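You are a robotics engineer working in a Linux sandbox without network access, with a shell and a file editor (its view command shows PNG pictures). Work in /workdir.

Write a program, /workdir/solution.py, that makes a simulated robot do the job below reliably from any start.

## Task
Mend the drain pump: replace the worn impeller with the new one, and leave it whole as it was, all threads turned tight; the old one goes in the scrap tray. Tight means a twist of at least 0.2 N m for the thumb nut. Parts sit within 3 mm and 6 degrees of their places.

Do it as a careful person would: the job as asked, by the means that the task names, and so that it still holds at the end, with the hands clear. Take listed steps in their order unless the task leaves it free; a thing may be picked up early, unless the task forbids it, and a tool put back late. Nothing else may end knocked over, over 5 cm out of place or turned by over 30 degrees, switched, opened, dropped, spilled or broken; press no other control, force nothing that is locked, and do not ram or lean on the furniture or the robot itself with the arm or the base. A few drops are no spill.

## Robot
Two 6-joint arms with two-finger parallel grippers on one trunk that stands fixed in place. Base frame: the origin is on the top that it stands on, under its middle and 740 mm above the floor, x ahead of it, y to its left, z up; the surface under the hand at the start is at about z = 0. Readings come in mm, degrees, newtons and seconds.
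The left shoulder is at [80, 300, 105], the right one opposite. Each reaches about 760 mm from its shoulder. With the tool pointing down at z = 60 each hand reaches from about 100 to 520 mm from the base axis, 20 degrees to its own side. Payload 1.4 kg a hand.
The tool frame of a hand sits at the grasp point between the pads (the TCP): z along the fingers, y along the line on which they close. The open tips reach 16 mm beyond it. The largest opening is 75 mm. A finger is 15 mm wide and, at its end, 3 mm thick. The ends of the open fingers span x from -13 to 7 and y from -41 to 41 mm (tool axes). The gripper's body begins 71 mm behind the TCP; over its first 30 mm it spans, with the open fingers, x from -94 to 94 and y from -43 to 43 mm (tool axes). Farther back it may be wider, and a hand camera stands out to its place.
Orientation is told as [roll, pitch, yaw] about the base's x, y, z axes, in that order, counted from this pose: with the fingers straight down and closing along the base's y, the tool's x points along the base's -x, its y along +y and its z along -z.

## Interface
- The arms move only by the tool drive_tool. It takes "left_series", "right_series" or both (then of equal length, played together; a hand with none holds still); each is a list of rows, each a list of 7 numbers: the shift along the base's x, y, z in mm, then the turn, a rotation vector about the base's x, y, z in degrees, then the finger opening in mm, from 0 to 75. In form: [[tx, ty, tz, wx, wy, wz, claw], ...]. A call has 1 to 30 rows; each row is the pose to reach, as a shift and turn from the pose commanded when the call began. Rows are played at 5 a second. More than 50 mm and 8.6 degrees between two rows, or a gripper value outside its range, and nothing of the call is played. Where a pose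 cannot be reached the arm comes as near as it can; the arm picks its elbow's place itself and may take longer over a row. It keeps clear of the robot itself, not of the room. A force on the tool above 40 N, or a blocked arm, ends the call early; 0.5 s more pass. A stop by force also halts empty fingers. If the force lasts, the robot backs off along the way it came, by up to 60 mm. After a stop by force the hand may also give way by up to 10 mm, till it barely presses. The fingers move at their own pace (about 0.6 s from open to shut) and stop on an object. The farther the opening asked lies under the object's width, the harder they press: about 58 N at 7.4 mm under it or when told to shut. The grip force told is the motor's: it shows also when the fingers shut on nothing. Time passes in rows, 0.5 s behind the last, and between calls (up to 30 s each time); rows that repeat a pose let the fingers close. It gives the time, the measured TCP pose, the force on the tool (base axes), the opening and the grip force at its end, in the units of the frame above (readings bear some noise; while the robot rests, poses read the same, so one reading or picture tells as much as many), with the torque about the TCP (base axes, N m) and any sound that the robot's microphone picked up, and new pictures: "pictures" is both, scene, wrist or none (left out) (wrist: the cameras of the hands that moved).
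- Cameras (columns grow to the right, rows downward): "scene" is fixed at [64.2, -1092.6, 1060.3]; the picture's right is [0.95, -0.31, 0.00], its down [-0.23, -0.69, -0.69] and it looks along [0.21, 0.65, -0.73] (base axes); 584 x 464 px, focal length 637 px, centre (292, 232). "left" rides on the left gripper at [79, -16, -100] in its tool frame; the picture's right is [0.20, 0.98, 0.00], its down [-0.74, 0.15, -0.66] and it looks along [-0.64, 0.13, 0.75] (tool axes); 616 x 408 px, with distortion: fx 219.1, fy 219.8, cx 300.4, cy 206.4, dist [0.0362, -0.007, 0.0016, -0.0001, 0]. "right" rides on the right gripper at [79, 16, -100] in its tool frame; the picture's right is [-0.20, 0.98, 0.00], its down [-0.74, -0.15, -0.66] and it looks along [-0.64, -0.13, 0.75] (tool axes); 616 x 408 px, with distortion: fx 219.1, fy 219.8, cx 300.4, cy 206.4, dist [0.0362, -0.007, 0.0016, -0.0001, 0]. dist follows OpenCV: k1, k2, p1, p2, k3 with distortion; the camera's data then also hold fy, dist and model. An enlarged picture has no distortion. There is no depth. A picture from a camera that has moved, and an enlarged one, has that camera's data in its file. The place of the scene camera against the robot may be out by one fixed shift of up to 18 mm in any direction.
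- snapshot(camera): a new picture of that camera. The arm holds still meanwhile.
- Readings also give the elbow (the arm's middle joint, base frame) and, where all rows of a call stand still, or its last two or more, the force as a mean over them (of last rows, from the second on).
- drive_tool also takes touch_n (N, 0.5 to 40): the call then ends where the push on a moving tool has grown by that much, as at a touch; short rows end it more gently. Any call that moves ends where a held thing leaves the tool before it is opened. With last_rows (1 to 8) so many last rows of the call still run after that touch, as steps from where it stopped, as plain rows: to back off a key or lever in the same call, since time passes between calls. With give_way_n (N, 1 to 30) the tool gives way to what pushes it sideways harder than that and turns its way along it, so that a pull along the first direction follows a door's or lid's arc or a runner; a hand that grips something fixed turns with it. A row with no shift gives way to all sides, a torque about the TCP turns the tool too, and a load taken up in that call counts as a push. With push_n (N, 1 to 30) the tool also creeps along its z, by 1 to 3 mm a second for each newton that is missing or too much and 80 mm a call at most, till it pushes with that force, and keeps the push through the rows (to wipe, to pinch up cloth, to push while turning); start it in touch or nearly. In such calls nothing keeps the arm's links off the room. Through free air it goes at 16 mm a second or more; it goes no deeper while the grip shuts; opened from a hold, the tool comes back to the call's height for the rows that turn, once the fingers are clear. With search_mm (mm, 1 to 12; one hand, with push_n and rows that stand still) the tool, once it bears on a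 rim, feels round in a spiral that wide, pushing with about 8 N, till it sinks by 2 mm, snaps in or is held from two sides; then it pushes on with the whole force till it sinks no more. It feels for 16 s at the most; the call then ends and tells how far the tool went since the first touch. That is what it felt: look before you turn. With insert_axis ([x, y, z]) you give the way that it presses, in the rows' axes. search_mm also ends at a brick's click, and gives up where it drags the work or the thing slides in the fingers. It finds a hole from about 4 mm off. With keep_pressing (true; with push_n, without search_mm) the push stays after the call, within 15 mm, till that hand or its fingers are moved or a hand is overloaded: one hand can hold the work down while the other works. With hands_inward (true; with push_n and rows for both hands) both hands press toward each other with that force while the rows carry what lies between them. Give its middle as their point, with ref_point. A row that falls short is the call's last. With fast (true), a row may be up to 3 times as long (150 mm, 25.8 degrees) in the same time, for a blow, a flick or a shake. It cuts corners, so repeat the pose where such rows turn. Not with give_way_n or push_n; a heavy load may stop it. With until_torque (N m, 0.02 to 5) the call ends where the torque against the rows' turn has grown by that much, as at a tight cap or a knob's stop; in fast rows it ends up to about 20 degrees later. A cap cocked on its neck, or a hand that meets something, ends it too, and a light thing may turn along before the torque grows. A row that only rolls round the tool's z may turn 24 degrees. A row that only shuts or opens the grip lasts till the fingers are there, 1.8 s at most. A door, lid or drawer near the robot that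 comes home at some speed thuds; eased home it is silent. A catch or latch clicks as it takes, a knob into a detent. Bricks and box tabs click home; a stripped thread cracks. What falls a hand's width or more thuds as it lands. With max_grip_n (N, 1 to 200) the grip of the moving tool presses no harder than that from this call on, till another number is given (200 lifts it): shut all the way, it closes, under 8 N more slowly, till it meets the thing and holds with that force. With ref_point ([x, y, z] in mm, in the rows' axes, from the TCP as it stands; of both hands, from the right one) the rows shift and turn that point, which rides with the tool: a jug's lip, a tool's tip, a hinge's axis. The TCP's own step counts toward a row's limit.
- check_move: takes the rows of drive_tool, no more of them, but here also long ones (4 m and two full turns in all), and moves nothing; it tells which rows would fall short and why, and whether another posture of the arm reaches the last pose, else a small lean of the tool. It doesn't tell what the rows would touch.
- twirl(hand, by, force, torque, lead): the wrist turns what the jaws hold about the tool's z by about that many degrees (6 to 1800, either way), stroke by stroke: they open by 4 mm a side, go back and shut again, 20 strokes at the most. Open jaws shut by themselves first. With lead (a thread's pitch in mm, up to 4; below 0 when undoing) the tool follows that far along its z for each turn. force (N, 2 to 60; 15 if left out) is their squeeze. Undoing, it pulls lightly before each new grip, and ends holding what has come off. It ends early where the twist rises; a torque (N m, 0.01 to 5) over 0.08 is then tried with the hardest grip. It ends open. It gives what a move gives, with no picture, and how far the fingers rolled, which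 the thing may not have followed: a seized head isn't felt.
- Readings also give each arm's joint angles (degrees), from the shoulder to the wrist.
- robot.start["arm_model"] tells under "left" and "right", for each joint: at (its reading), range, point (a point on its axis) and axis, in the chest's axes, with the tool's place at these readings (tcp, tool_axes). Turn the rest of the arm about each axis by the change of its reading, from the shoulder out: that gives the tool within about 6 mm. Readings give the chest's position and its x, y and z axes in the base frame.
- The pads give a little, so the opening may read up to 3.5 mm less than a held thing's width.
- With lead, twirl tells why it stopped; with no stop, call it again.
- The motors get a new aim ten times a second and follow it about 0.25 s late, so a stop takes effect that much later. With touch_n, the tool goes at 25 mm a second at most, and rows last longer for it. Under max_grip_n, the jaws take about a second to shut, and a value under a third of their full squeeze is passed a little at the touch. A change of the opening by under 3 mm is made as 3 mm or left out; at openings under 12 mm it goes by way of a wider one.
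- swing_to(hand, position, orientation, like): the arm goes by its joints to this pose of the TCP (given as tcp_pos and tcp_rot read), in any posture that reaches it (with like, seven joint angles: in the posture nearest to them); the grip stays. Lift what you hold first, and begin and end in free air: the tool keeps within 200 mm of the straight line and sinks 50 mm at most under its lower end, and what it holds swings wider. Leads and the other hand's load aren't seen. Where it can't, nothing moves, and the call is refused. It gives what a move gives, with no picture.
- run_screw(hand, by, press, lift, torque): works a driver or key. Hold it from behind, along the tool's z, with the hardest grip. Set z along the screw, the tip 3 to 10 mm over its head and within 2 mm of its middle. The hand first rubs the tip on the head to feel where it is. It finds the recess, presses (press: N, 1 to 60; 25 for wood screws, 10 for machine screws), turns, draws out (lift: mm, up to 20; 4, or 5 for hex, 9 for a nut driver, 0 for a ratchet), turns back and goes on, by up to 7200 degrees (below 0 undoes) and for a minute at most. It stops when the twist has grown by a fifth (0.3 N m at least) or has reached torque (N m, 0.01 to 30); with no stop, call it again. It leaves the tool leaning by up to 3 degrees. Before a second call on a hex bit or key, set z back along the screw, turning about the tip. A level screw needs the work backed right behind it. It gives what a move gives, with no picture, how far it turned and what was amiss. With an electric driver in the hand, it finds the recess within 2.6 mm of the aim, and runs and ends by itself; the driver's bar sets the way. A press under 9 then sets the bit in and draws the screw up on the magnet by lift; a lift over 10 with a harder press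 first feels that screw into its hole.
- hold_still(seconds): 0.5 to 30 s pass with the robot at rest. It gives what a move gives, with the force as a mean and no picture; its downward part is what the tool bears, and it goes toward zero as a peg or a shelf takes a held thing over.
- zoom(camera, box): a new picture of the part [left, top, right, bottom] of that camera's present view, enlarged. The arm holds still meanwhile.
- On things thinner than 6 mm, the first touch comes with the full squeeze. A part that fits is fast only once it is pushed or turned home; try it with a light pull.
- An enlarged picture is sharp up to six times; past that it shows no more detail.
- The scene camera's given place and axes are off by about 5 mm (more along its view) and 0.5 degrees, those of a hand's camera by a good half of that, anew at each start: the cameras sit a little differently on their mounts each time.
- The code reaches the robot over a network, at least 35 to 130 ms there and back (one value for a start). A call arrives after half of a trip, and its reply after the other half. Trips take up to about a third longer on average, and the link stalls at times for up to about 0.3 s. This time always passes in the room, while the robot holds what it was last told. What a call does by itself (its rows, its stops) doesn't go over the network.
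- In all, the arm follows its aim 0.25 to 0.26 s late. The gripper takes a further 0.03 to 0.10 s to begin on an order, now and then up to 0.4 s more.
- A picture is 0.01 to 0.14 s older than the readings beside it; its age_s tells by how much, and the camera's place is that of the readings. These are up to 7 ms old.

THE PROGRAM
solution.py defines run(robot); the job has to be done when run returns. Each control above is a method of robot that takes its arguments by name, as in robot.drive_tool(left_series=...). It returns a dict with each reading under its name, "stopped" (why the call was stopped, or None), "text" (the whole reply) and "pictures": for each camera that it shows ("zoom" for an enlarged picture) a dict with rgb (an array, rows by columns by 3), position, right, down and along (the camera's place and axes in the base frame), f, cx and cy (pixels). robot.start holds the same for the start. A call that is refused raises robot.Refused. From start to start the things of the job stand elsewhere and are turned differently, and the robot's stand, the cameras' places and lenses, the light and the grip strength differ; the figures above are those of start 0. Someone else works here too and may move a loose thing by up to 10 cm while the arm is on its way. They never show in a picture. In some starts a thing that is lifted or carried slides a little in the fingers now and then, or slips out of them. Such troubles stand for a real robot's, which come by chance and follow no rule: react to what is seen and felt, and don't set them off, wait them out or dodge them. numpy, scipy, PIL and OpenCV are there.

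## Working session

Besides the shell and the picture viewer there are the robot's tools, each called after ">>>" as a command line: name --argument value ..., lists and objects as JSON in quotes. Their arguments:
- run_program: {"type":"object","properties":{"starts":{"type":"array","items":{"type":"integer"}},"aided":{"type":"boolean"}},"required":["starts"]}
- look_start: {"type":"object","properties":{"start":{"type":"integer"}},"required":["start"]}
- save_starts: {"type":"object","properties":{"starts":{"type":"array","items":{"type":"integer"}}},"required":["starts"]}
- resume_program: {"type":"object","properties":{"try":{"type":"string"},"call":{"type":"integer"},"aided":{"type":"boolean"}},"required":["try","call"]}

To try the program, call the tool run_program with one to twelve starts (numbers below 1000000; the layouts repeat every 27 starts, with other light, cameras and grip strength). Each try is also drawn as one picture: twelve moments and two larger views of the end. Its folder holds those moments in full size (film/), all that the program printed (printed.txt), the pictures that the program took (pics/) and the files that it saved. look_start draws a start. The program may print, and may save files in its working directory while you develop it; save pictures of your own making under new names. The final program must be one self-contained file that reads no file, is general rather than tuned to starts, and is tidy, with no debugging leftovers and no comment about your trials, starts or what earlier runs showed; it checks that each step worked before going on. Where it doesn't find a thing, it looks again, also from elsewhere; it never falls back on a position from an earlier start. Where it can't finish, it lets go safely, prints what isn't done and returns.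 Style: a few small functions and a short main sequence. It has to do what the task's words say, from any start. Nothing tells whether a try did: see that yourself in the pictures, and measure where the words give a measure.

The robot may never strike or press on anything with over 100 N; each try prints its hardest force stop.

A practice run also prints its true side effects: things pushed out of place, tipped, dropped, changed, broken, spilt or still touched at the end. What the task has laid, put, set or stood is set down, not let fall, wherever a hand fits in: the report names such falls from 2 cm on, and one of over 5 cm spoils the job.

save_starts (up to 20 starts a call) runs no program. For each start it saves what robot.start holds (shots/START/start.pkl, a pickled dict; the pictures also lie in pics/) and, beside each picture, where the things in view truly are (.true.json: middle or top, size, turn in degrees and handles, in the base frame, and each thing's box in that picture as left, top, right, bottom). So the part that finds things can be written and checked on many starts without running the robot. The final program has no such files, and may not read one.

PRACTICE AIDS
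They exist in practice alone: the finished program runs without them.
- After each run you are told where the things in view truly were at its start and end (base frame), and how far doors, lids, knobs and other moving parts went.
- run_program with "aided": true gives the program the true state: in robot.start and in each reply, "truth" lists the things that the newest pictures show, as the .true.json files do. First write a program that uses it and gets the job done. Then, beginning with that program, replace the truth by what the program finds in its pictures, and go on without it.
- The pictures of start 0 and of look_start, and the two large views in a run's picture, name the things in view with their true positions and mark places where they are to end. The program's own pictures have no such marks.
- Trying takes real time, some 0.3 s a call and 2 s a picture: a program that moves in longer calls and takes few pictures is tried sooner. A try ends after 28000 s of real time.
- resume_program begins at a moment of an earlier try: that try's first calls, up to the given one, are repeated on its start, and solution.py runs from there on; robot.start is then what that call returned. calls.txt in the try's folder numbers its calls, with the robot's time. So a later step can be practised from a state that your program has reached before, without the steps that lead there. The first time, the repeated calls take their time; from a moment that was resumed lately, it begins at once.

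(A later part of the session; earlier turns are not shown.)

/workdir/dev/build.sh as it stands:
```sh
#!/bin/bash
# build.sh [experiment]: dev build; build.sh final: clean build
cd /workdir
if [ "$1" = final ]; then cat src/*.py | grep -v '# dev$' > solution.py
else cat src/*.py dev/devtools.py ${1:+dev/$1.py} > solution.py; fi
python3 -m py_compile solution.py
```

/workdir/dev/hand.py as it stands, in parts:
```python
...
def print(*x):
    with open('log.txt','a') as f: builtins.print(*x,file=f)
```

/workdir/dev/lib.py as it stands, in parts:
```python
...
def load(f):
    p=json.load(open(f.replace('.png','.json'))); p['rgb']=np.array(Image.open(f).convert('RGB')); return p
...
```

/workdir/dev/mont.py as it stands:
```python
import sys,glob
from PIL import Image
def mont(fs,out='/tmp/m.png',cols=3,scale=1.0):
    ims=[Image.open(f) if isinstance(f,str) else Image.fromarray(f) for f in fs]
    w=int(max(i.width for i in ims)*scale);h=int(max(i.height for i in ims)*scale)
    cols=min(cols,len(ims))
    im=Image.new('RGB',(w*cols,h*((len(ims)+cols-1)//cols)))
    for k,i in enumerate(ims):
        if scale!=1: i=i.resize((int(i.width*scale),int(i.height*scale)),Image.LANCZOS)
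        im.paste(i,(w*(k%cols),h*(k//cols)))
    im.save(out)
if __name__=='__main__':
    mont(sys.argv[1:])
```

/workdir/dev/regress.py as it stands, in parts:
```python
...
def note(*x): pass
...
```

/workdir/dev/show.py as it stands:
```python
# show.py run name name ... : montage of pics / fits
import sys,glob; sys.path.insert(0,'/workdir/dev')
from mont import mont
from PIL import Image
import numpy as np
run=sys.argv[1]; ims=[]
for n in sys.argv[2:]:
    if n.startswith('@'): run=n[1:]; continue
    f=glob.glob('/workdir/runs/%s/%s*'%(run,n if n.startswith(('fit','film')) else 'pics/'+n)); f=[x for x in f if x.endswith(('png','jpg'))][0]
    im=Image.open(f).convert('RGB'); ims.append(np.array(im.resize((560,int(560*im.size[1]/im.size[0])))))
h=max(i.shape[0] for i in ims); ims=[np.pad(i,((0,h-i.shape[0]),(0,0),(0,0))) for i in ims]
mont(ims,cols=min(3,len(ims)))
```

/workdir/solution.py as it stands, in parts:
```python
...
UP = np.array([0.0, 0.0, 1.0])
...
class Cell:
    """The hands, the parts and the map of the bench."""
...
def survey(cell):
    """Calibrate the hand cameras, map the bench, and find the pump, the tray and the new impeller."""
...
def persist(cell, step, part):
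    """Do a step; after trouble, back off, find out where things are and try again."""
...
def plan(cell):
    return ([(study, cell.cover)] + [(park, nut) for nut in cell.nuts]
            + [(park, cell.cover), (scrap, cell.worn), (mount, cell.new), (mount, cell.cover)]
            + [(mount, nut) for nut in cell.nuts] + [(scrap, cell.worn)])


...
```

>>> run_program --starts '[2012,2013,2014,2015,2016,2017,2018,2019,2020,2021,2022,2023]' --aided false

```text
start 2012: the program ran to its end; ended at 1188 s after 781 calls; force stops 0; side effects: none; picture: runs/049_start2012/film.png
truly, at the start (base frame, mm): drain pump motor middle [368.0, -318.0, 51.0], turned -118.0 degrees; new impeller middle [419.0, -577.0, 12.0], turned 163.0 degrees; pump cover middle [365.0, -317.0, 96.0], turned -118.0 degrees; thumb nut middle [418.0, -344.0, 99.0], turned -118.0 degrees; thumb nut middle [366.0, -262.0, 99.0], turned -118.0 degrees; thumb nut middle [321.0, -348.0, 99.0], turned -118.0 degrees; pump scrap top [307.0, -112.0, 4.0], turned -121.0 degrees; coiled drain hose middle [460.0, 210.0, 39.0], turned -90.0 degrees; tool case middle [470.0, -830.0, 58.0], turned -2.0 degrees; scrap tray middle [307.0, -112.0, 14.0], turned -121.0 degrees
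truly, at the end (base frame, mm): drain pump motor middle [367.0, -317.0, 51.0], turned -117.0 degrees; new impeller middle [368.0, -317.0, 82.0], turned -178.0 degrees; pump cover middle [365.0, -315.0, 96.0], turned -117.0 degrees; thumb nut middle [417.0, -343.0, 99.0], turned -128.0 degrees; thumb nut middle [365.0, -261.0, 99.0], turned -45.0 degrees; thumb nut middle [320.0, -347.0, 99.0], turned -72.0 degrees; worn impeller middle [306.0, -111.0, 16.0], turned -62.0 degrees; pump scrap top [307.0, -112.0, 4.0], turned -121.0 degrees; coiled drain hose middle [460.0, 210.0, 39.0], turned -90.0 degrees
A thumb nut is tight, at 0.39 N m.
A thumb nut is tight, at 0.44 N m.
A thumb nut is tight, at 0.40 N m.
The pump is mended.

start 2013: the program ran to its end; ended at 1050 s after 725 calls; force stops 0; side effects: none; picture: runs/049_start2013/film.png
truly, at the start (base frame, mm): drain pump motor middle [211.0, -102.0, 51.0], turned -82.0 degrees; new impeller middle [243.0, -465.0, 12.0], turned -163.0 degrees; pump cover middle [207.0, -102.0, 96.0], turned -82.0 degrees; thumb nut middle [266.0, -94.0, 99.0], turned -82.0 degrees; thumb nut middle [177.0, -57.0, 99.0], turned -82.0 degrees; thumb nut middle [189.0, -153.0, 99.0], turned -82.0 degrees; pump scrap top [387.0, -217.0, 4.0], turned -20.0 degrees; coiled drain hose middle [360.0, 310.0, 39.0], turned -90.0 degrees; scrap tray middle [387.0, -217.0, 14.0], turned -20.0 degrees; leaflet middle [600.0, -229.0, 133.0], turned -86.0 degrees; tool case middle [370.0, -730.0, 58.0], turned -2.0 degrees
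truly, at the end (base frame, mm): drain pump motor middle [206.0, -105.0, 51.0], turned -82.0 degrees; new impeller middle [206.0, -105.0, 82.0], turned -83.0 degrees; pump cover middle [202.0, -106.0, 96.0], turned -83.0 degrees; thumb nut middle [262.0, -98.0, 99.0], turned -144.0 degrees; thumb nut middle [172.0, -61.0, 99.0], turned 65.0 degrees; thumb nut middle [185.0, -157.0, 99.0], turned -77.0 degrees; worn impeller middle [384.0, -221.0, 16.0], turned -140.0 degrees; pump scrap top [387.0, -217.0, 4.0], turned -20.0 degrees; coiled drain hose middle [360.0, 310.0, 39.0], turned -90.0 degrees; scrap tray middle [387.0, -217.0, 14.0], turned -20.0 degrees; leaflet middle [600.0, -229.0, 133.0], turned -86.0 degrees
A thumb nut is tight, at 0.39 N m.
A thumb nut is tight, at 0.44 N m.
A thumb nut is tight, at 0.39 N m.
The pump is mended.

start 2014: the program ran to its end; ended at 1087 s after 750 calls; force stops 0; side effects: none; picture: runs/049_start2014/film.png
truly, at the start (base frame, mm): drain pump motor middle [234.0, -61.0, 51.0], turned 17.0 degrees; new impeller middle [458.0, 137.0, 12.0], turned 107.0 degrees; pump cover middle [235.0, -64.0, 96.0], turned 17.0 degrees; thumb nut middle [218.0, -7.0, 99.0], turned 17.0 degrees; thumb nut middle [196.0, -102.0, 99.0], turned 17.0 degrees; thumb nut middle [289.0, -74.0, 99.0], turned 17.0 degrees; pump scrap top [302.0, 163.0, 4.0], turned 19.0 degrees; leaflet middle [382.0, 382.0, 133.0], turned 2.0 degrees; scrap tray middle [302.0, 163.0, 14.0], turned 19.0 degrees
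truly, at the end (base frame, mm): drain pump motor middle [229.0, -64.0, 51.0], turned 16.0 degrees; new impeller middle [229.0, -64.0, 82.0], turned 75.0 degrees; pump cover middle [230.0, -68.0, 96.0], turned 15.0 degrees; thumb nut middle [214.0, -10.0, 99.0], turned 74.0 degrees; thumb nut middle [190.0, -104.0, 99.0], turned -48.0 degrees; thumb nut middle [283.0, -78.0, 99.0], turned 105.0 degrees; worn impeller middle [304.0, 164.0, 16.0], turned 19.0 degrees; pump scrap top [302.0, 163.0, 4.0], turned 19.0 degrees; leaflet middle [382.0, 382.0, 133.0], turned 2.0 degrees; scrap tray middle [302.0, 163.0, 14.0], turned 19.0 degrees
A thumb nut is tight, at 0.41 N m.
A thumb nut is tight, at 0.45 N m.
A thumb nut is tight, at 0.39 N m.
The pump is mended.

start 2015: the program ran to its end; ended at 1184 s after 775 calls; force stops 0; side effects: none; picture: runs/049_start2015/film.png
truly, at the start (base frame, mm): drain pump motor middle [329.0, -281.0, 51.0], turned -96.0 degrees; new impeller middle [310.0, -444.0, 12.0], turned -39.0 degrees; pump cover middle [326.0, -281.0, 96.0], turned -96.0 degrees; thumb nut middle [385.0, -287.0, 99.0], turned -96.0 degrees; thumb nut middle [307.0, -230.0, 99.0], turned -96.0 degrees; thumb nut middle [296.0, -326.0, 99.0], turned -96.0 degrees; pump scrap top [397.0, -58.0, 4.0], turned -94.0 degrees; coiled drain hose middle [460.0, 210.0, 39.0], turned -90.0 degrees; scrap tray middle [397.0, -58.0, 14.0], turned -94.0 degrees; leaflet middle [622.0, -405.0, 133.0], turned -102.0 degrees
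truly, at the end (base frame, mm): drain pump motor middle [326.0, -278.0, 51.0], turned -99.0 degrees; new impeller middle [327.0, -278.0, 82.0], turned -39.0 degrees; pump cover middle [323.0, -277.0, 96.0], turned -99.0 degrees; thumb nut middle [382.0, -287.0, 99.0], turned -126.0 degrees; thumb nut middle [306.0, -226.0, 99.0], turned -108.0 degrees; thumb nut middle [291.0, -322.0, 99.0], turned -6.0 degrees; worn impeller middle [403.0, -60.0, 16.0], turned -64.0 degrees; pump scrap top [397.0, -58.0, 4.0], turned -94.0 degrees; coiled drain hose middle [460.0, 210.0, 39.0], turned -90.0 degrees; scrap tray middle [397.0, -58.0, 14.0], turned -94.0 degrees
A thumb nut is tight, at 0.39 N m.
A thumb nut is tight, at 0.40 N m.
A thumb nut is tight, at 0.42 N m.
The pump is mended.

start 2016: the program ran to its end; ended at 1151 s after 749 calls; force stops 0; side effects: none; picture: runs/049_start2016/film.png
truly, at the start (base frame, mm): drain pump motor middle [238.0, -155.0, 51.0], turned -87.0 degrees; new impeller middle [360.0, -432.0, 12.0], turned 119.0 degrees; pump cover middle [234.0, -155.0, 96.0], turned -87.0 degrees; thumb nut middle [293.0, -152.0, 99.0], turned -87.0 degrees; thumb nut middle [207.0, -108.0, 99.0], turned -87.0 degrees; thumb nut middle [212.0, -205.0, 99.0], turned -87.0 degrees; pump scrap top [441.0, -242.0, 4.0], turned 107.0 degrees; coiled drain hose middle [410.0, 310.0, 39.0], turned -90.0 degrees; scrap tray middle [441.0, -242.0, 14.0], turned 107.0 degrees; leaflet middle [672.0, -241.0, 133.0], turned -90.0 degrees; tool case middle [420.0, -730.0, 58.0], turned -2.0 degrees
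truly, at the end (base frame, mm): drain pump motor middle [239.0, -156.0, 51.0], turned -87.0 degrees; new impeller middle [239.0, -156.0, 82.0], turned 153.0 degrees; pump cover middle [235.0, -156.0, 96.0], turned -87.0 degrees; thumb nut middle [295.0, -152.0, 99.0], turned 110.0 degrees; thumb nut middle [208.0, -109.0, 99.0], turned 161.0 degrees; thumb nut middle [214.0, -206.0, 99.0], turned -71.0 degrees; worn impeller middle [439.0, -242.0, 16.0], turned -104.0 degrees; pump scrap top [441.0, -242.0, 4.0], turned 107.0 degrees; coiled drain hose middle [410.0, 310.0, 39.0], turned -90.0 degrees; scrap tray middle [441.0, -242.0, 14.0], turned 107.0 degrees
A thumb nut is tight, at 0.39 N m.
A thumb nut is tight, at 0.42 N m.
A thumb nut is tight, at 0.44 N m.
The pump is mended.

start 2017: the program ran to its end; ended at 1228 s after 788 calls; force stops 0; side effects: none; picture: runs/049_start2017/film.png
truly, at the start (base frame, mm): drain pump motor middle [345.0, -144.0, 51.0], turned -149.0 degrees; new impeller middle [300.0, 79.0, 12.0], turned 113.0 degrees; pump cover middle [343.0, -141.0, 96.0], turned -149.0 degrees; thumb nut middle [374.0, -192.0, 99.0], turned -149.0 degrees; thumb nut middle [372.0, -95.0, 99.0], turned -149.0 degrees; thumb nut middle [289.0, -145.0, 99.0], turned -149.0 degrees; worn impeller middle [345.0, -144.0, 82.0], turned -149.0 degrees; pump scrap top [567.0, 34.0, 4.0], turned 97.0 degrees; leaflet middle [352.0, -363.0, 133.0], turned -179.0 degrees; scrap tray middle [567.0, 34.0, 14.0], turned 97.0 degrees
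truly, at the end (base frame, mm): drain pump motor middle [341.0, -144.0, 51.0], turned -146.0 degrees; new impeller middle [341.0, -144.0, 82.0], turned 94.0 degrees; pump cover middle [338.0, -141.0, 96.0], turned -146.0 degrees; thumb nut middle [372.0, -191.0, 99.0], turned -42.0 degrees; thumb nut middle [365.0, -94.0, 99.0], turned 135.0 degrees; thumb nut middle [285.0, -148.0, 99.0], turned 142.0 degrees; worn impeller middle [571.0, 32.0, 16.0], turned -113.0 degrees; pump scrap top [567.0, 34.0, 4.0], turned 97.0 degrees; leaflet middle [352.0, -363.0, 133.0], turned -179.0 degrees
A thumb nut is tight, at 0.41 N m.
A thumb nut is tight, at 0.40 N m.
A thumb nut is tight, at 0.39 N m.
The pump is mended.

start 2018: the program ran to its end; ended at 1152 s after 779 calls; force stops 0; side effects: none; picture: runs/049_start2018/film.png
truly, at the start (base frame, mm): drain pump motor middle [316.0, -333.0, 51.0], turned -137.0 degrees; new impeller middle [333.0, -496.0, 12.0], turned 73.0 degrees; pump cover middle [314.0, -330.0, 96.0], turned -137.0 degrees; thumb nut middle [354.0, -374.0, 99.0], turned -137.0 degrees; thumb nut middle [333.0, -279.0, 99.0], turned -137.0 degrees; thumb nut middle [262.0, -345.0, 99.0], turned -137.0 degrees; worn impeller middle [316.0, -333.0, 82.0], turned -137.0 degrees; pump scrap top [341.0, -94.0, 4.0], turned -59.0 degrees; coiled drain hose middle [460.0, 210.0, 39.0], turned -90.0 degrees; scrap tray middle [341.0, -94.0, 14.0], turned -59.0 degrees; leaflet middle [670.0, -339.0, 133.0], turned -79.0 degrees
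truly, at the end (base frame, mm): drain pump motor middle [314.0, -334.0, 51.0], turned -136.0 degrees; pump cover middle [311.0, -331.0, 96.0], turned -136.0 degrees; thumb nut middle [353.0, -374.0, 99.0], turned 157.0 degrees; thumb nut middle [330.0, -280.0, 99.0], turned 122.0 degrees; thumb nut middle [260.0, -347.0, 99.0], turned -124.0 degrees; worn impeller middle [342.0, -94.0, 16.0], turned -89.0 degrees; pump scrap top [341.0, -94.0, 4.0], turned -59.0 degrees; coiled drain hose middle [460.0, 210.0, 39.0], turned -90.0 degrees; scrap tray middle [341.0, -94.0, 14.0], turned -59.0 degrees
A thumb nut is tight, at 0.42 N m.
A thumb nut is tight, at 0.44 N m.
A thumb nut is tight, at 0.40 N m.
The pump is mended.

start 2019: the program ran to its end; ended at 1148 s after 782 calls; force stops 0; side effects: none; picture: runs/049_start2019/film.png
truly, at the start (base frame, mm): drain pump motor middle [353.0, 137.0, 51.0], turned -2.0 degrees; new impeller middle [342.0, -22.0, 12.0], turned -67.0 degrees; pump cover middle [353.0, 133.0, 96.0], turned -2.0 degrees; thumb nut middle [355.0, 193.0, 99.0], turned -2.0 degrees; thumb nut middle [304.0, 110.0, 99.0], turned -2.0 degrees; thumb nut middle [401.0, 107.0, 99.0], turned -2.0 degrees; pump scrap top [160.0, 101.0, 4.0], turned -23.0 degrees; leaflet middle [458.0, 343.0, 133.0], turned -4.0 degrees; scrap tray middle [160.0, 101.0, 14.0], turned -23.0 degrees
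truly, at the end (base frame, mm): drain pump motor middle [352.0, 141.0, 51.0], turned -5.0 degrees; new impeller middle [352.0, 141.0, 82.0], turned -65.0 degrees; pump cover middle [352.0, 138.0, 96.0], turned -5.0 degrees; thumb nut middle [357.0, 197.0, 99.0], turned -82.0 degrees; thumb nut middle [302.0, 117.0, 99.0], turned 24.0 degrees; thumb nut middle [398.0, 109.0, 99.0], turned 27.0 degrees; worn impeller middle [161.0, 100.0, 16.0], turned -53.0 degrees; pump scrap top [160.0, 101.0, 4.0], turned -23.0 degrees; leaflet middle [458.0, 343.0, 133.0], turned -4.0 degrees; scrap tray middle [160.0, 101.0, 14.0], turned -23.0 degrees
A thumb nut is tight, at 0.42 N m.
A thumb nut is tight, at 0.42 N m.
A thumb nut is tight, at 0.40 N m.
The pump is mended.

start 2020: the program ran to its end; ended at 1183 s after 773 calls; force stops 0; side effects: none; picture: runs/049_start2020/film.png
truly, at the start (base frame, mm): drain pump motor middle [388.0, -309.0, 51.0], turned -100.0 degrees; new impeller middle [297.0, -539.0, 12.0], turned -131.0 degrees; pump cover middle [384.0, -309.0, 96.0], turned -100.0 degrees; thumb nut middle [443.0, -319.0, 99.0], turned -100.0 degrees; thumb nut middle [368.0, -257.0, 99.0], turned -100.0 degrees; thumb nut middle [352.0, -352.0, 99.0], turned -100.0 degrees; worn impeller middle [388.0, -309.0, 82.0], turned -100.0 degrees; pump scrap top [413.0, -125.0, 4.0], turned -82.0 degrees; coiled drain hose middle [460.0, 210.0, 39.0], turned -90.0 degrees; scrap tray middle [413.0, -125.0, 14.0], turned -82.0 degrees; leaflet middle [635.0, -284.0, 133.0], turned -87.0 degrees
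truly, at the end (base frame, mm): drain pump motor middle [383.0, -308.0, 51.0], turned -101.0 degrees; new impeller middle [383.0, -308.0, 82.0], turned -41.0 degrees; pump cover middle [379.0, -307.0, 96.0], turned -101.0 degrees; thumb nut middle [438.0, -318.0, 99.0], turned -134.0 degrees; thumb nut middle [364.0, -255.0, 99.0], turned 178.0 degrees; thumb nut middle [346.0, -350.0, 99.0], turned -83.0 degrees; worn impeller middle [415.0, -125.0, 16.0], turned -111.0 degrees; pump scrap top [413.0, -125.0, 4.0], turned -82.0 degrees; coiled drain hose middle [460.0, 210.0, 39.0], turned -90.0 degrees; scrap tray middle [413.0, -125.0, 14.0], turned -82.0 degrees; leaflet middle [635.0, -284.0, 133.0], turned -87.0 degrees
A thumb nut is tight, at 0.39 N m.
A thumb nut is tight, at 0.39 N m.
A thumb nut is tight, at 0.44 N m.
The pump is mended.

start 2021: the program ran to its end; ended at 568 s after 316 calls; force stops 0; side effects: none; picture: runs/049_start2021/film.png
truly, at the start (base frame, mm): drain pump motor middle [382.0, -119.0, 51.0], turned -135.0 degrees; new impeller middle [245.0, -20.0, 12.0], turned 56.0 degrees; pump cover middle [380.0, -116.0, 96.0], turned -135.0 degrees; thumb nut middle [422.0, -158.0, 99.0], turned -135.0 degrees; thumb nut middle [397.0, -64.0, 99.0], turned -135.0 degrees; thumb nut middle [328.0, -133.0, 99.0], turned -135.0 degrees; leaflet middle [431.0, -352.0, 133.0], turned -135.0 degrees; scrap tray middle [330.0, 144.0, 14.0], turned -109.0 degrees; coiled drain hose middle [686.0, 247.0, 39.0], turned -135.0 degrees
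truly, at the end (base frame, mm): drain pump motor middle [380.0, -120.0, 51.0], turned -135.0 degrees; new impeller middle [245.0, -20.0, 12.0], turned 56.0 degrees; pump cover middle [493.0, 46.0, 26.0], turned -126.0 degrees; thumb nut middle [285.0, -273.0, 9.0], turned -12.0 degrees; thumb nut middle [203.0, -129.0, 9.0], turned -104.0 degrees; thumb nut middle [238.0, -165.0, 9.0], turned -143.0 degrees; worn impeller middle [380.0, -120.0, 82.0], turned -135.0 degrees; pump scrap top [330.0, 144.0, 4.0], turned -109.0 degrees; leaflet middle [431.0, -352.0, 133.0], turned -135.0 degrees; scrap tray middle [330.0, 144.0, 14.0], turned -109.0 degrees
Gave up: something lies where the cover was to go. Not done: park the cover, scrap the worn impeller, mount the new impeller, mount the cover, mount the thumb nut, mount the thumb nut, mount the thumb nut, scrap the worn impeller

start 2022: the program ran to its end; ended at 1117 s after 766 calls; force stops 0; side effects: none; picture: runs/049_start2022/film.png
truly, at the start (base frame, mm): drain pump motor middle [279.0, 35.0, 51.0], turned -166.0 degrees; new impeller middle [354.0, -143.0, 12.0], turned 116.0 degrees; pump cover middle [278.0, 38.0, 96.0], turned -166.0 degrees; thumb nut middle [292.0, -20.0, 99.0], turned -166.0 degrees; thumb nut middle [320.0, 73.0, 99.0], turned -166.0 degrees; thumb nut middle [225.0, 51.0, 99.0], turned -166.0 degrees; pump scrap top [560.0, -76.0, 4.0], turned -176.0 degrees; leaflet middle [439.0, -342.0, 133.0], turned -172.0 degrees; scrap tray middle [560.0, -76.0, 14.0], turned -176.0 degrees
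truly, at the end (base frame, mm): drain pump motor middle [280.0, 32.0, 51.0], turned -168.0 degrees; pump cover middle [279.0, 35.0, 96.0], turned -168.0 degrees; thumb nut middle [291.0, -23.0, 99.0], turned -165.0 degrees; thumb nut middle [322.0, 69.0, 99.0], turned -106.0 degrees; thumb nut middle [227.0, 49.0, 99.0], turned -120.0 degrees; worn impeller middle [561.0, -78.0, 16.0], turned 124.0 degrees; pump scrap top [560.0, -76.0, 4.0], turned -176.0 degrees; leaflet middle [439.0, -342.0, 133.0], turned -172.0 degrees
A thumb nut is tight, at 0.40 N m.
A thumb nut is tight, at 0.42 N m.
A thumb nut is tight, at 0.40 N m.
The pump is mended.

start 2023: the program ran to its end; ended at 1173 s after 790 calls; force stops 0; side effects: none; picture: runs/049_start2023/film.png
truly, at the start (base frame, mm): drain pump motor middle [386.0, -292.0, 51.0], turned -60.0 degrees; new impeller middle [188.0, -411.0, 12.0], turned -53.0 degrees; pump cover middle [383.0, -294.0, 96.0], turned -60.0 degrees; thumb nut middle [435.0, -264.0, 99.0], turned -60.0 degrees; thumb nut middle [338.0, -264.0, 99.0], turned -60.0 degrees; thumb nut middle [386.0, -348.0, 99.0], turned -60.0 degrees; pump scrap top [361.0, -79.0, 4.0], turned -109.0 degrees; coiled drain hose middle [360.0, 210.0, 39.0], turned -90.0 degrees; tool case middle [370.0, -830.0, 58.0], turned -2.0 degrees; scrap tray middle [361.0, -79.0, 14.0], turned -109.0 degrees
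truly, at the end (base frame, mm): drain pump motor middle [377.0, -290.0, 51.0], turned -66.0 degrees; new impeller middle [377.0, -290.0, 82.0], turned 114.0 degrees; pump cover middle [373.0, -292.0, 96.0], turned -66.0 degrees; thumb nut middle [332.0, -257.0, 99.0], turned -143.0 degrees; thumb nut middle [371.0, -346.0, 99.0], turned -11.0 degrees; worn impeller middle [366.0, -78.0, 16.0], turned 11.0 degrees; pump scrap top [361.0, -79.0, 4.0], turned -109.0 degrees; coiled drain hose middle [360.0, 210.0, 39.0], turned -90.0 degrees
A thumb nut is tight, at 0.47 N m.
A thumb nut is tight, at 0.47 N m.
A thumb nut is tight, at 0.48 N m.
The pump is mended.
```

```bash
cd /workdir; ls runs/049_start2021 runs/049_start2021/pics | tail -40; tail -75 runs/049_start2021/calls.txt | cut -c1-170
```

```text
255_zoom.json
255_zoom.png
258_zoom.json
258_zoom.png
260_zoom.json
260_zoom.png
262_zoom.json
262_zoom.png
264_zoom.json
264_zoom.png
267_zoom.json
267_zoom.png
273_zoom.json
273_zoom.png
280_right.json
280_right.png
281_zoom.json
281_zoom.png
295_zoom.json
295_zoom.png
297_zoom.json
297_zoom.png
299_zoom.json
299_zoom.png
301_zoom.json
301_zoom.png
303_zoom.json
303_zoom.png
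309_right.json
309_right.png
335_right.json
335_right.png
340_right.json
340_right.png
344_right.json
344_right.png
345_zoom.json
345_zoom.png
354_zoom.json
354_zoom.png
242 453.7 s drive_tool
243 456.6 s drive_tool
244 456.7 s snapshot
245 456.8 s zoom
246 459.0 s drive_tool
247 459.8 s drive_tool
248 460.7 s drive_tool
249 461.5 s drive_tool
250 462.4 s drive_tool
251 463.2 s drive_tool
252 464.1 s drive_tool
253 464.9 s drive_tool
254 465.8 s drive_tool
255 466.7 s drive_tool
256 467.7 s drive_tool
257 469.2 s drive_tool
258 469.3 s zoom
259 474.7 s drive_tool
260 474.8 s zoom
261 478.8 s drive_tool
262 479.0 s zoom
263 481.2 s drive_tool
264 481.4 s zoom
265 482.8 s drive_tool
266 483.0 s zoom
267 485.3 s drive_tool
268 486.6 s drive_tool
269 489.3 s drive_tool
270 492.9 s drive_tool
271 493.1 s snapshot
272 494.1 s drive_tool
273 495.0 s swing_to
274 499.8 s drive_tool
275 500.7 s drive_tool
276 501.5 s swing_to
277 504.8 s drive_tool
278 505.6 s drive_tool
279 506.5 s swing_to
280 509.8 s drive_tool
281 510.6 s drive_tool
282 511.5 s swing_to
283 514.7 s drive_tool
284 515.6 s drive_tool
285 516.4 s swing_to
286 519.7 s drive_tool
287 520.5 s drive_tool
288 521.4 s swing_to
289 524.6 s drive_tool
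290 525.4 s drive_tool
291 526.3 s swing_to
292 529.5 s drive_tool
293 530.4 s drive_tool
294 531.2 s swing_to
295 534.5 s drive_tool
296 534.6 s snapshot
297 535.6 s drive_tool
298 536.5 s swing_to
299 542.5 s drive_tool
300 542.6 s snapshot
301 543.5 s drive_tool
302 544.4 s swing_to
303 550.4 s drive_tool
304 550.6 s snapshot
305 550.7 s zoom
306 554.1 s drive_tool
307 554.9 s drive_tool
308 555.7 s drive_tool
309 556.6 s drive_tool
310 557.4 s drive_tool
311 558.3 s drive_tool
312 559.4 s drive_tool
313 561.0 s drive_tool
314 561.1 s zoom
315 565.8 s drive_tool
316 568.1 s drive_tool
```

View /workdir/runs/049_start2021/film.png

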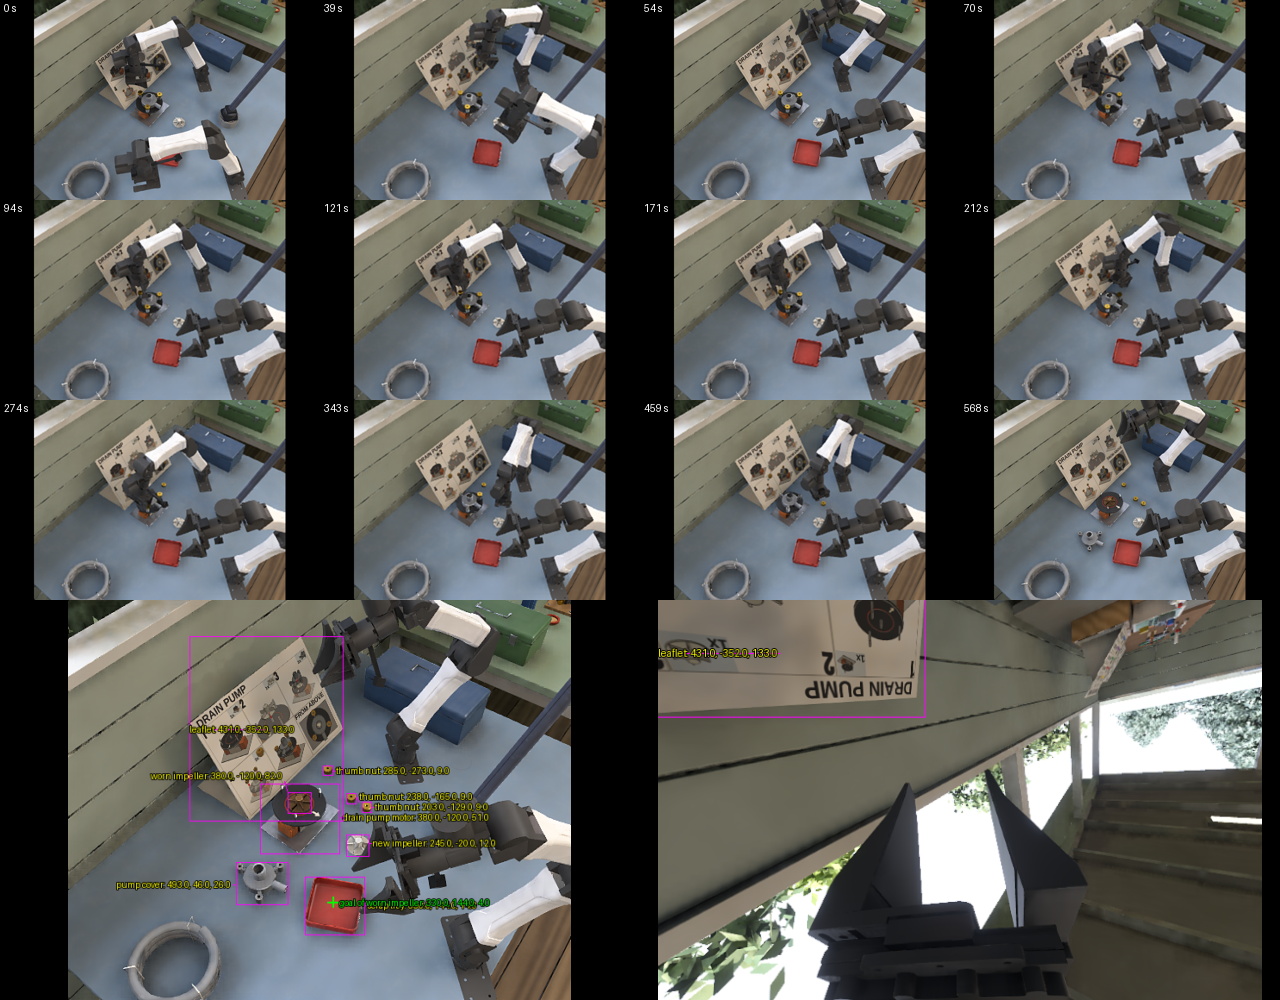

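```bash
cd /workdir; python3 dev/show.py 049_start2021 309_right 335_right 340_right 344_right; dev/build.sh; tail -3 solution.py; cat dev/devtools.py | head -70
```

```text
        persist(cell, step, part)
    retire(cell)
    note("DONE")
# ---- dev tools
import pickle, time
from PIL import Image
np.set_printoptions(precision=1, suppress=True, linewidth=220)
DEV = dict(n=0, view=None, truth=[], t0=time.time(), calls=0)
def note(*x):
    with open('log.txt', 'a') as f:
        print(*[round(float(v), 2) if isinstance(v, (float, np.floating)) else v for v in x], file=f)
def mark(view, points, agree):
    if DEV['view'] is not view:
        DEV['view'] = view; DEV['n'] += 1; DEV['im'] = view.rgb.copy()
    for u, g in zip(view.pixel(points), agree):
        cv2.circle(DEV['im'], (int(round(u[0])), int(round(u[1]))), 1, (0, 255, 0) if g else (255, 0, 255), -1)
    Image.fromarray(DEV['im']).save('fit%03d.jpg' % DEV['n'], quality=80)
def seen_truth(reply):
    DEV['truth'] = reply.get('truth', []); DEV['calls'] += 1
def true(*names):
    return [(*[int(v) for v in x['centre']], int(x['yaw']), x['tilt']) for x in DEV['truth'] if x['name'] in names]
def true_of(part, frame):
    t = true({'pump': 'drain pump motor', 'cover': 'pump cover'}.get(part.name, part.name))
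    return min(t, key=lambda x: norm(np.array(x[:2]) - place_of(frame)[:2])) if t else ''
def trace(h, n, options):
    DEV['calls'] += 1
    extra = ' | '.join(l for l in h.reply['text'].split('\n') if not l.startswith(('clock', 'left_', 'right_', 'chest', 'right joints allow', 'left joints allow', 'stops so far')))
    note('    .' if not extra.strip() else '  !!', DEV['calls'], h.reply['clock'], h.name[0], n, h.read('tcp_pos'), 'lag', place_of(h.pose) - place_of(h.aim), 'F', h.read('force'), 'T', (h.read('ft_torque') * 100).astype(int), 'gap', h.gap, float(h.read('gripper_force')), options or '', extra)
def euler(T): return Rotation.from_matrix(T[:3, :3]).as_euler('xyz', degrees=True)
def save_cell(cell, name=None):
    cams = cell.hands + [cell.scene]; robot = cams[0].robot
    keep = [(c, dict(c.__dict__)) for c in cams]
    for c in cams:
        c.robot = None
        if hasattr(c, 'reply'): c.reply = {k: v for k, v in c.reply.items() if k not in ('pictures', 'arm_model')}
    def plain(o):
        d = dict(o.__dict__)
        for k in ('model', 'rough', 'lens', 'robot'): d.pop(k, None)
        if 'carrier' in d: d['carrier'] = None if o.carrier is None else (cell.parts + cell.hands).index(o.carrier)
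        return d
    data = dict(parts=[plain(p) for p in cell.parts], cams=[plain(c) for c in cams], lens=[dict(c.lens.__dict__, rgb=None, looks=None) for c in cams],
                busy=cell.hands.index(cell.busy), bare=np.packbits(cell.bare), clutter=cell.clutter)
    for c, d in keep: c.__dict__.update(d)
    pickle.dump(data, open(name or 'cell%04d.pkl' % DEV['calls'], 'wb'))
def load_cell(robot, path):
    data = pickle.load(open(path, 'rb'))
    class Fake: pass
    fake = Fake(); fake.start = pickle.load(open('/workdir/shots/0/start.pkl', 'rb'))
    cell = Cell(fake)
    for p, d in zip(cell.parts, data['parts']):
        p.local, p.seat, p.lost = d['local'], d['seat'], d['lost']; p.carrier = None if d['carrier'] is None else (cell.parts + cell.hands)[d['carrier']]
    for c, d, l in zip(cell.hands + [cell.scene], data['cams'], data['lens']):
        c.__dict__.update(d); c.robot = robot; c.lens.__dict__.update(l)
    cell.busy = cell.hands[data['busy']]; cell.clutter = data['clutter']
    cell.bare = np.unpackbits(data['bare'])[:cell.bare.size].reshape(cell.bare.shape).astype(bool)
    return cell
def true_rel(cell, part):
    rel = inv(cell.pump.pose @ part.seat) @ part.pose
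    t, p = true_of(part, part.pose), true('drain pump motor')
    out = 'seen %s %s' % (place_of(rel), euler(rel))
    if t and p:
        P = upright(*p[0][:2], 0, p[0][3] * 0 + [x['yaw'] for x in DEV['truth'] if x['name'] == 'drain pump motor'][0])
        out += ' true %s pump %s' % (t, p[0])
    return out
def resume(robot, path, first):
    cell = load_cell(robot, path)
    for step, part in plan(cell)[first:]:
        persist(cell, step, part)
    retire(cell)
    note("DONE")
```

View /tmp/m.png

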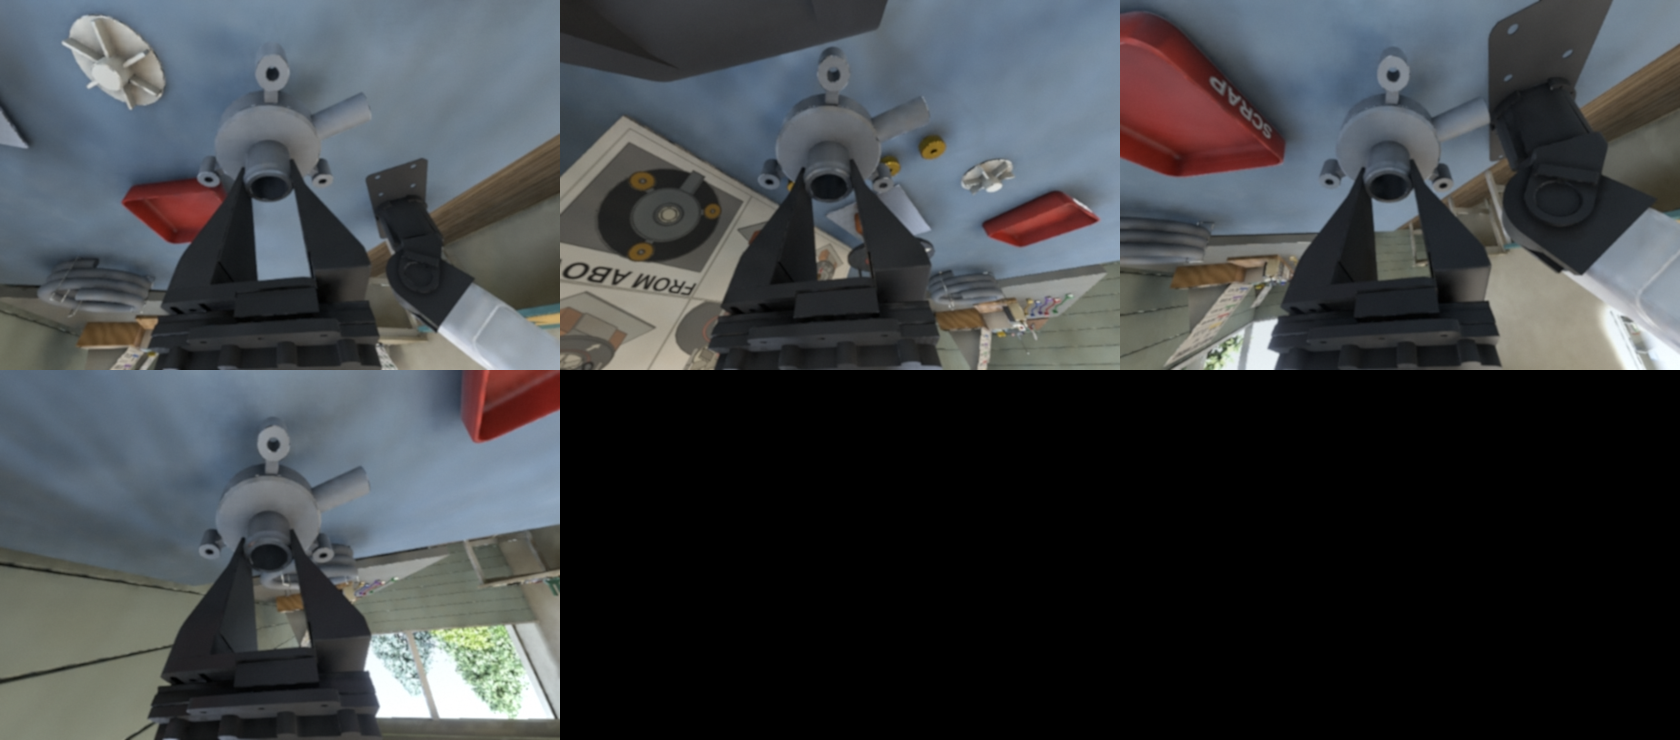

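```bash
cd /workdir; cat dev/build.sh; cat > dev/e50.py <<'E'
def run(robot):
    cell = Cell(robot)
    survey(cell)
    for step, part in plan(cell)[:5]:
        try: persist(cell, step, part)
        except Trouble as t: note("GAVE UP", t); break
    note("DONE")
E
dev/build.sh e50; tail -8 solution.py
```

```text
#!/bin/bash
# build.sh [experiment]: dev build; build.sh final: clean build
cd /workdir
if [ "$1" = final ]; then cat src/*.py | grep -v '# dev$' > solution.py
else cat src/*.py dev/devtools.py ${1:+dev/$1.py} > solution.py; fi
python3 -m py_compile solution.py
    note("DONE")
def run(robot):
    cell = Cell(robot)
    survey(cell)
    for step, part in plan(cell)[:5]:
        try: persist(cell, step, part)
        except Trouble as t: note("GAVE UP", t); break
    note("DONE")
```

>>> run_program --starts '[2021]' --aided true

```text
start 2021: the program ran to its end; ended at 506 s after 282 calls; force stops 0; side effects: none; picture: runs/050_start2021/film.png
truly, at the start (base frame, mm): drain pump motor middle [382.0, -119.0, 51.0], turned -135.0 degrees; new impeller middle [245.0, -20.0, 12.0], turned 56.0 degrees; pump cover middle [380.0, -116.0, 96.0], turned -135.0 degrees; thumb nut middle [422.0, -158.0, 99.0], turned -135.0 degrees; thumb nut middle [397.0, -64.0, 99.0], turned -135.0 degrees; thumb nut middle [328.0, -133.0, 99.0], turned -135.0 degrees; leaflet middle [431.0, -352.0, 133.0], turned -135.0 degrees; scrap tray middle [330.0, 144.0, 14.0], turned -109.0 degrees; coiled drain hose middle [686.0, 247.0, 39.0], turned -135.0 degrees
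truly, at the end (base frame, mm): drain pump motor middle [381.0, -119.0, 51.0], turned -135.0 degrees; new impeller middle [245.0, -20.0, 12.0], turned 56.0 degrees; pump cover middle [168.0, 66.0, 26.0], turned -91.0 degrees; thumb nut middle [285.0, -267.0, 9.0], turned -129.0 degrees; thumb nut middle [202.0, -129.0, 9.0], turned -101.0 degrees; thumb nut middle [237.0, -167.0, 9.0], turned -138.0 degrees; worn impeller middle [381.0, -119.0, 82.0], turned -135.0 degrees; pump scrap top [330.0, 144.0, 4.0], turned -109.0 degrees; scrap tray middle [330.0, 144.0, 14.0], turned -109.0 degrees
```

```bash
cd /workdir; grep -E '^(STEP|TROUBLE|  !!| travel|  covered| plan)' runs/050_start2021/log.txt | cut -c1-200 | tail -22; ls runs/050_start2021/*.pkl; cat dev/maps.py; cat dev/lib.py | head -60; python3 - <<'E'
import json
for n in (309,335,340,344):
    d=json.load(open(f'/workdir/runs/049_start2021/pics/{n}_right.json')); print(n,d)
E
```

```text
 travel right level 90 [ 225.5 -170.7  200. ] [ 38.  -15.1  97.6  82.6  90.    0. ]
 travel right level 90 [ 264.1 -250.6  200. ] [ 13.6 -15.1  97.6  82.6  90.    0. ]
STEP study cover call 34 62
 plan cover 5.04 right
 travel right level 90 [ 380.  -123.6  160.3] [29.  20.4 69.5 78.6 89.8 -0. ]
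STEP park thumb nut call 37 67
 travel right level 160 [ 426.3 -151.5  149.1] [21.5 28.4 60.4 81.1 85.7 24.1]
 travel right level 170 [ 293.1 -264.4   63.5] [ 10.6  -8.  123.1  56.2  95.8 -37.5]
  covered 0 57 57
STEP park thumb nut call 120 295
 travel right level 160 [391.1 -63.7 148.5] [35.5 32.1 55.  82.2 90.1 -0. ]
 travel right level 170 [ 207.4 -120.1   66.6] [ 51.9  -8.5 122.9  56.1  94.1 -24.2]
  covered 0 57 57
STEP park thumb nut call 196 499
 travel right level 160 [ 330.4 -133.9  148.5] [31.2  9.3 86.4 73.6 90.7 -0.2]
 travel right level 170 [ 242.7 -152.9   64.3] [ 41.2  -7.8 122.7  60.8  99.3 -66.8]
  covered 0 57 57
STEP park cover call 256 660
 plan cover 2.57 right
 travel right level 140 [ 378.9 -112.4  162.6] [30.3 23.3 64.9 81.7 91.  -2.8]
 travel right level 170 [169.6  75.1  85.6] [73.8 26.5 77.9 65.9 90.6 -3.4]
  covered 0 373 821
runs/050_start2021/cell0034.pkl
runs/050_start2021/cell0037.pkl
runs/050_start2021/cell0120.pkl
runs/050_start2021/cell0196.pkl
runs/050_start2021/cell0256.pkl
exec(open('/workdir/dev/lib.py').read())
def survey_views(run):
    d='/workdir/runs/%s/'%run
    cell=load_cell(None,sorted(glob.glob(d+'cell*.pkl'))[0])
    fs=[f for f in sorted(glob.glob(d+'pics/*.png')) if 'zoom' not in f and not os.path.basename(f).startswith('000')][:5]
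    return cell,[Overview(load(f),[c for c in cell.hands+[cell.scene] if c.name in f][0].correction) for f in fs]
def top(v,mask=None):
    im=on_cells(v,v.rgb).copy()
    if mask is not None: im[mask]=(im[mask]*.6+np.array([100,0,100])).astype(np.uint8)
    return cv2.resize(im[::-1,::-1],None,fx=2,fy=2,interpolation=cv2.INTER_NEAREST)
if __name__=='__main__':
    cell,vs=survey_views(sys.argv[1])
    ims=[top(v,v.bare_cells()) for v in vs]+[top(vs[-1],cell.bare)]
    mont(ims,cols=3)
# offline helpers: exec(open('dev/lib.py').read())
import glob,json,sys,os
sys.path.insert(0,'/workdir/dev')
for _f in sorted(glob.glob('/workdir/src/*.py'))+['/workdir/dev/devtools.py']: exec(compile(open(_f).read(),_f,'exec'))
from mont import mont
from scipy.optimize import least_squares
def note(*x): print(*[round(float(v), 2) if isinstance(v, (float, np.floating)) else v for v in x])
def mark(view,points,agree):
    im=getattr(view,'im',None)
    if im is None: im=view.im=view.rgb.copy()
    for u,g in zip(view.pixel(points),agree): cv2.circle(im,(int(round(u[0])),int(round(u[1]))),1,(0,255,0) if g else (255,0,255),-1)
def load(f):
    p=json.load(open(f.replace('.png','.json'))); p['rgb']=np.array(Image.open(f).convert('RGB')); return p
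def bundle(views,build,D,free,rounds=4,slack=(12,4,4),cols=3):
    """views: [View, guess, others]"""
    for it in range(rounds):
        m=build(D); data=[]
        for v in views:
            v[0].im=None
            T,q=fit(v[0],m,v[1],v[2],slack if it==0 else (2,1,1)); v[1]=T
            if it in (0,rounds-1): print(place_of(T),euler(T),round(q,2))
            sol=placed(T,m); pts,nor,st=visible_edges(v[0],sol,list(v[2])); px=v[0].pixel(pts)
            off,tr=nearest_edges(edge_response(v[0],px,nor,st,10),np.zeros(len(pts)),4 if it<rounds-2 else 2)
            # reference: nearest hull edge of owner
            refs=[]
            cand=[]
            for i,s in enumerate(sol):
                ring=cv2.convexHull(v[0].pixel(s.points).astype(np.float32),returnPoints=False)[:,0]
                cand+=[(i,a,b) for a,b in zip(ring,np.roll(ring,-1))]
            A=np.array([sol[i].points[a] for i,a,b in cand]);B=np.array([sol[i].points[b] for i,a,b in cand])
            for p in pts:
                t=(((p-A)*(B-A)).sum(1)/(((B-A)**2).sum(1)+1e-9)).clip(0,1); k=norm(A+(B-A)*t[:,None]-p,axis=1).argmin(); refs.append((*cand[k],t[k]))
            data.append((refs,px+nor*off[:,None],nor,tr))
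        cache={}
        def res(x):
            key=tuple(x[:len(free)])
            if key not in cache:
                m=build({**D,**dict(zip(free,x))}); cache[key]=[np.array([m[i].points[a]*(1-t)+m[i].points[b]*t for i,a,b,t in d[0]]) for d in data]
            out=[]
            for j,(v,(refs,tg,nor,tr)) in enumerate(zip(views,data)):
                c=x[len(free)+6*j:][:6]; T=pose(c[:3])@swung(v[1],apply(v[1],np.mean(cache[key][j],0)),c[3:])
                out.append(((v[0].pixel(apply(T,cache[key][j]))-tg)*nor).sum(1)*tr)
            return np.concatenate(out+[(x[:len(free)]-[D[k] for k in free])*.5])
        if free:
            s=least_squares(res,np.r_[[D[k] for k in free],np.zeros(6*len(views))],loss='cauchy',f_scale=1.,max_nfev=8,x_scale=1.)
            D.update(zip(free,s.x)); print({k:round(float(D[k]),2) for k in free})
    mont([v[0].im for v in views],cols=cols)
def look_at(view,u,v,r=3): return (view.looks[v-r:v+r+1,u-r:u+r+1].mean((0,1))/LOOK_WEIGHT).round(2).tolist()

DEV['n']=0
def zooms(run):
    return sorted(glob.glob('/workdir/runs/%s/pics/*zoom*.png'%run), key=lambda f:int(os.path.basename(f).split('_')[0]))
import re
def nums(s): return [float(v) for v in re.findall(r'-?\d+\.?\d*', s)]
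def seen(run):
    """list of (n, name, q, frame, line index), lines"""
    L=open('/workdir/runs/%s/log.txt'%run).read().split('\n'); out=[]
    for i,l in enumerate(L):
        m=re.match(r'   (see|spot) (\d+) ([a-z ]+) ([\d.]+) \[(.*?)\] \[(.*?)\]',l)
        if m: out.append((int(m[2]),m[3],float(m[4]),pose(nums(m[5]),Rotation.from_euler('xyz',nums(m[6]),degrees=True).as_matrix()),i))
309 {'position': [125.1, -14.7, 180.8], 'right': [-0.9109, 0.4113, 0.0343], 'down': [0.2866, 0.5706, 0.7696], 'along': [0.297, 0.7108, -0.6376], 'f': 219.1, 'cx': 300.4, 'cy': 206.4, 'fy': 219.8, 'dist': [0.0362, -0.007, 0.0016, -0.0001, 0], 'model': 'radial', 'age_s': 0.118}
335 {'position': [85.0, -273.5, 186.8], 'right': [-0.2195, 0.9746, 0.0444], 'down': [0.6215, 0.1047, 0.7764], 'along': [0.752, 0.198, -0.6288], 'f': 219.1, 'cx': 300.4, 'cy': 206.4, 'fy': 219.8, 'dist': [0.0362, -0.007, 0.0016, -0.0001, 0], 'model': 'radial', 'age_s': 0.096}
340 {'position': [137.4, 103.0, 148.4], 'right': [-0.9258, 0.3671, 0.0907], 'down': [0.2179, 0.3216, 0.9215], 'along': [0.3092, 0.8728, -0.3777], 'f': 219.1, 'cx': 300.4, 'cy': 206.4, 'fy': 219.8, 'dist': [0.0362, -0.007, 0.0016, -0.0001, 0], 'model': 'radial', 'age_s': 0.118}
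344 {'position': [387.4, -18.1, 134.2], 'right': [-0.5307, 0.8418, 0.0986], 'down': [0.2843, 0.0671, 0.9564], 'along': [0.7985, 0.5356, -0.2749], 'f': 219.1, 'cx': 300.4, 'cy': 206.4, 'fy': 219.8, 'dist': [0.0362, -0.007, 0.0016, -0.0001, 0], 'model': 'radial', 'age_s': 0.1}
```

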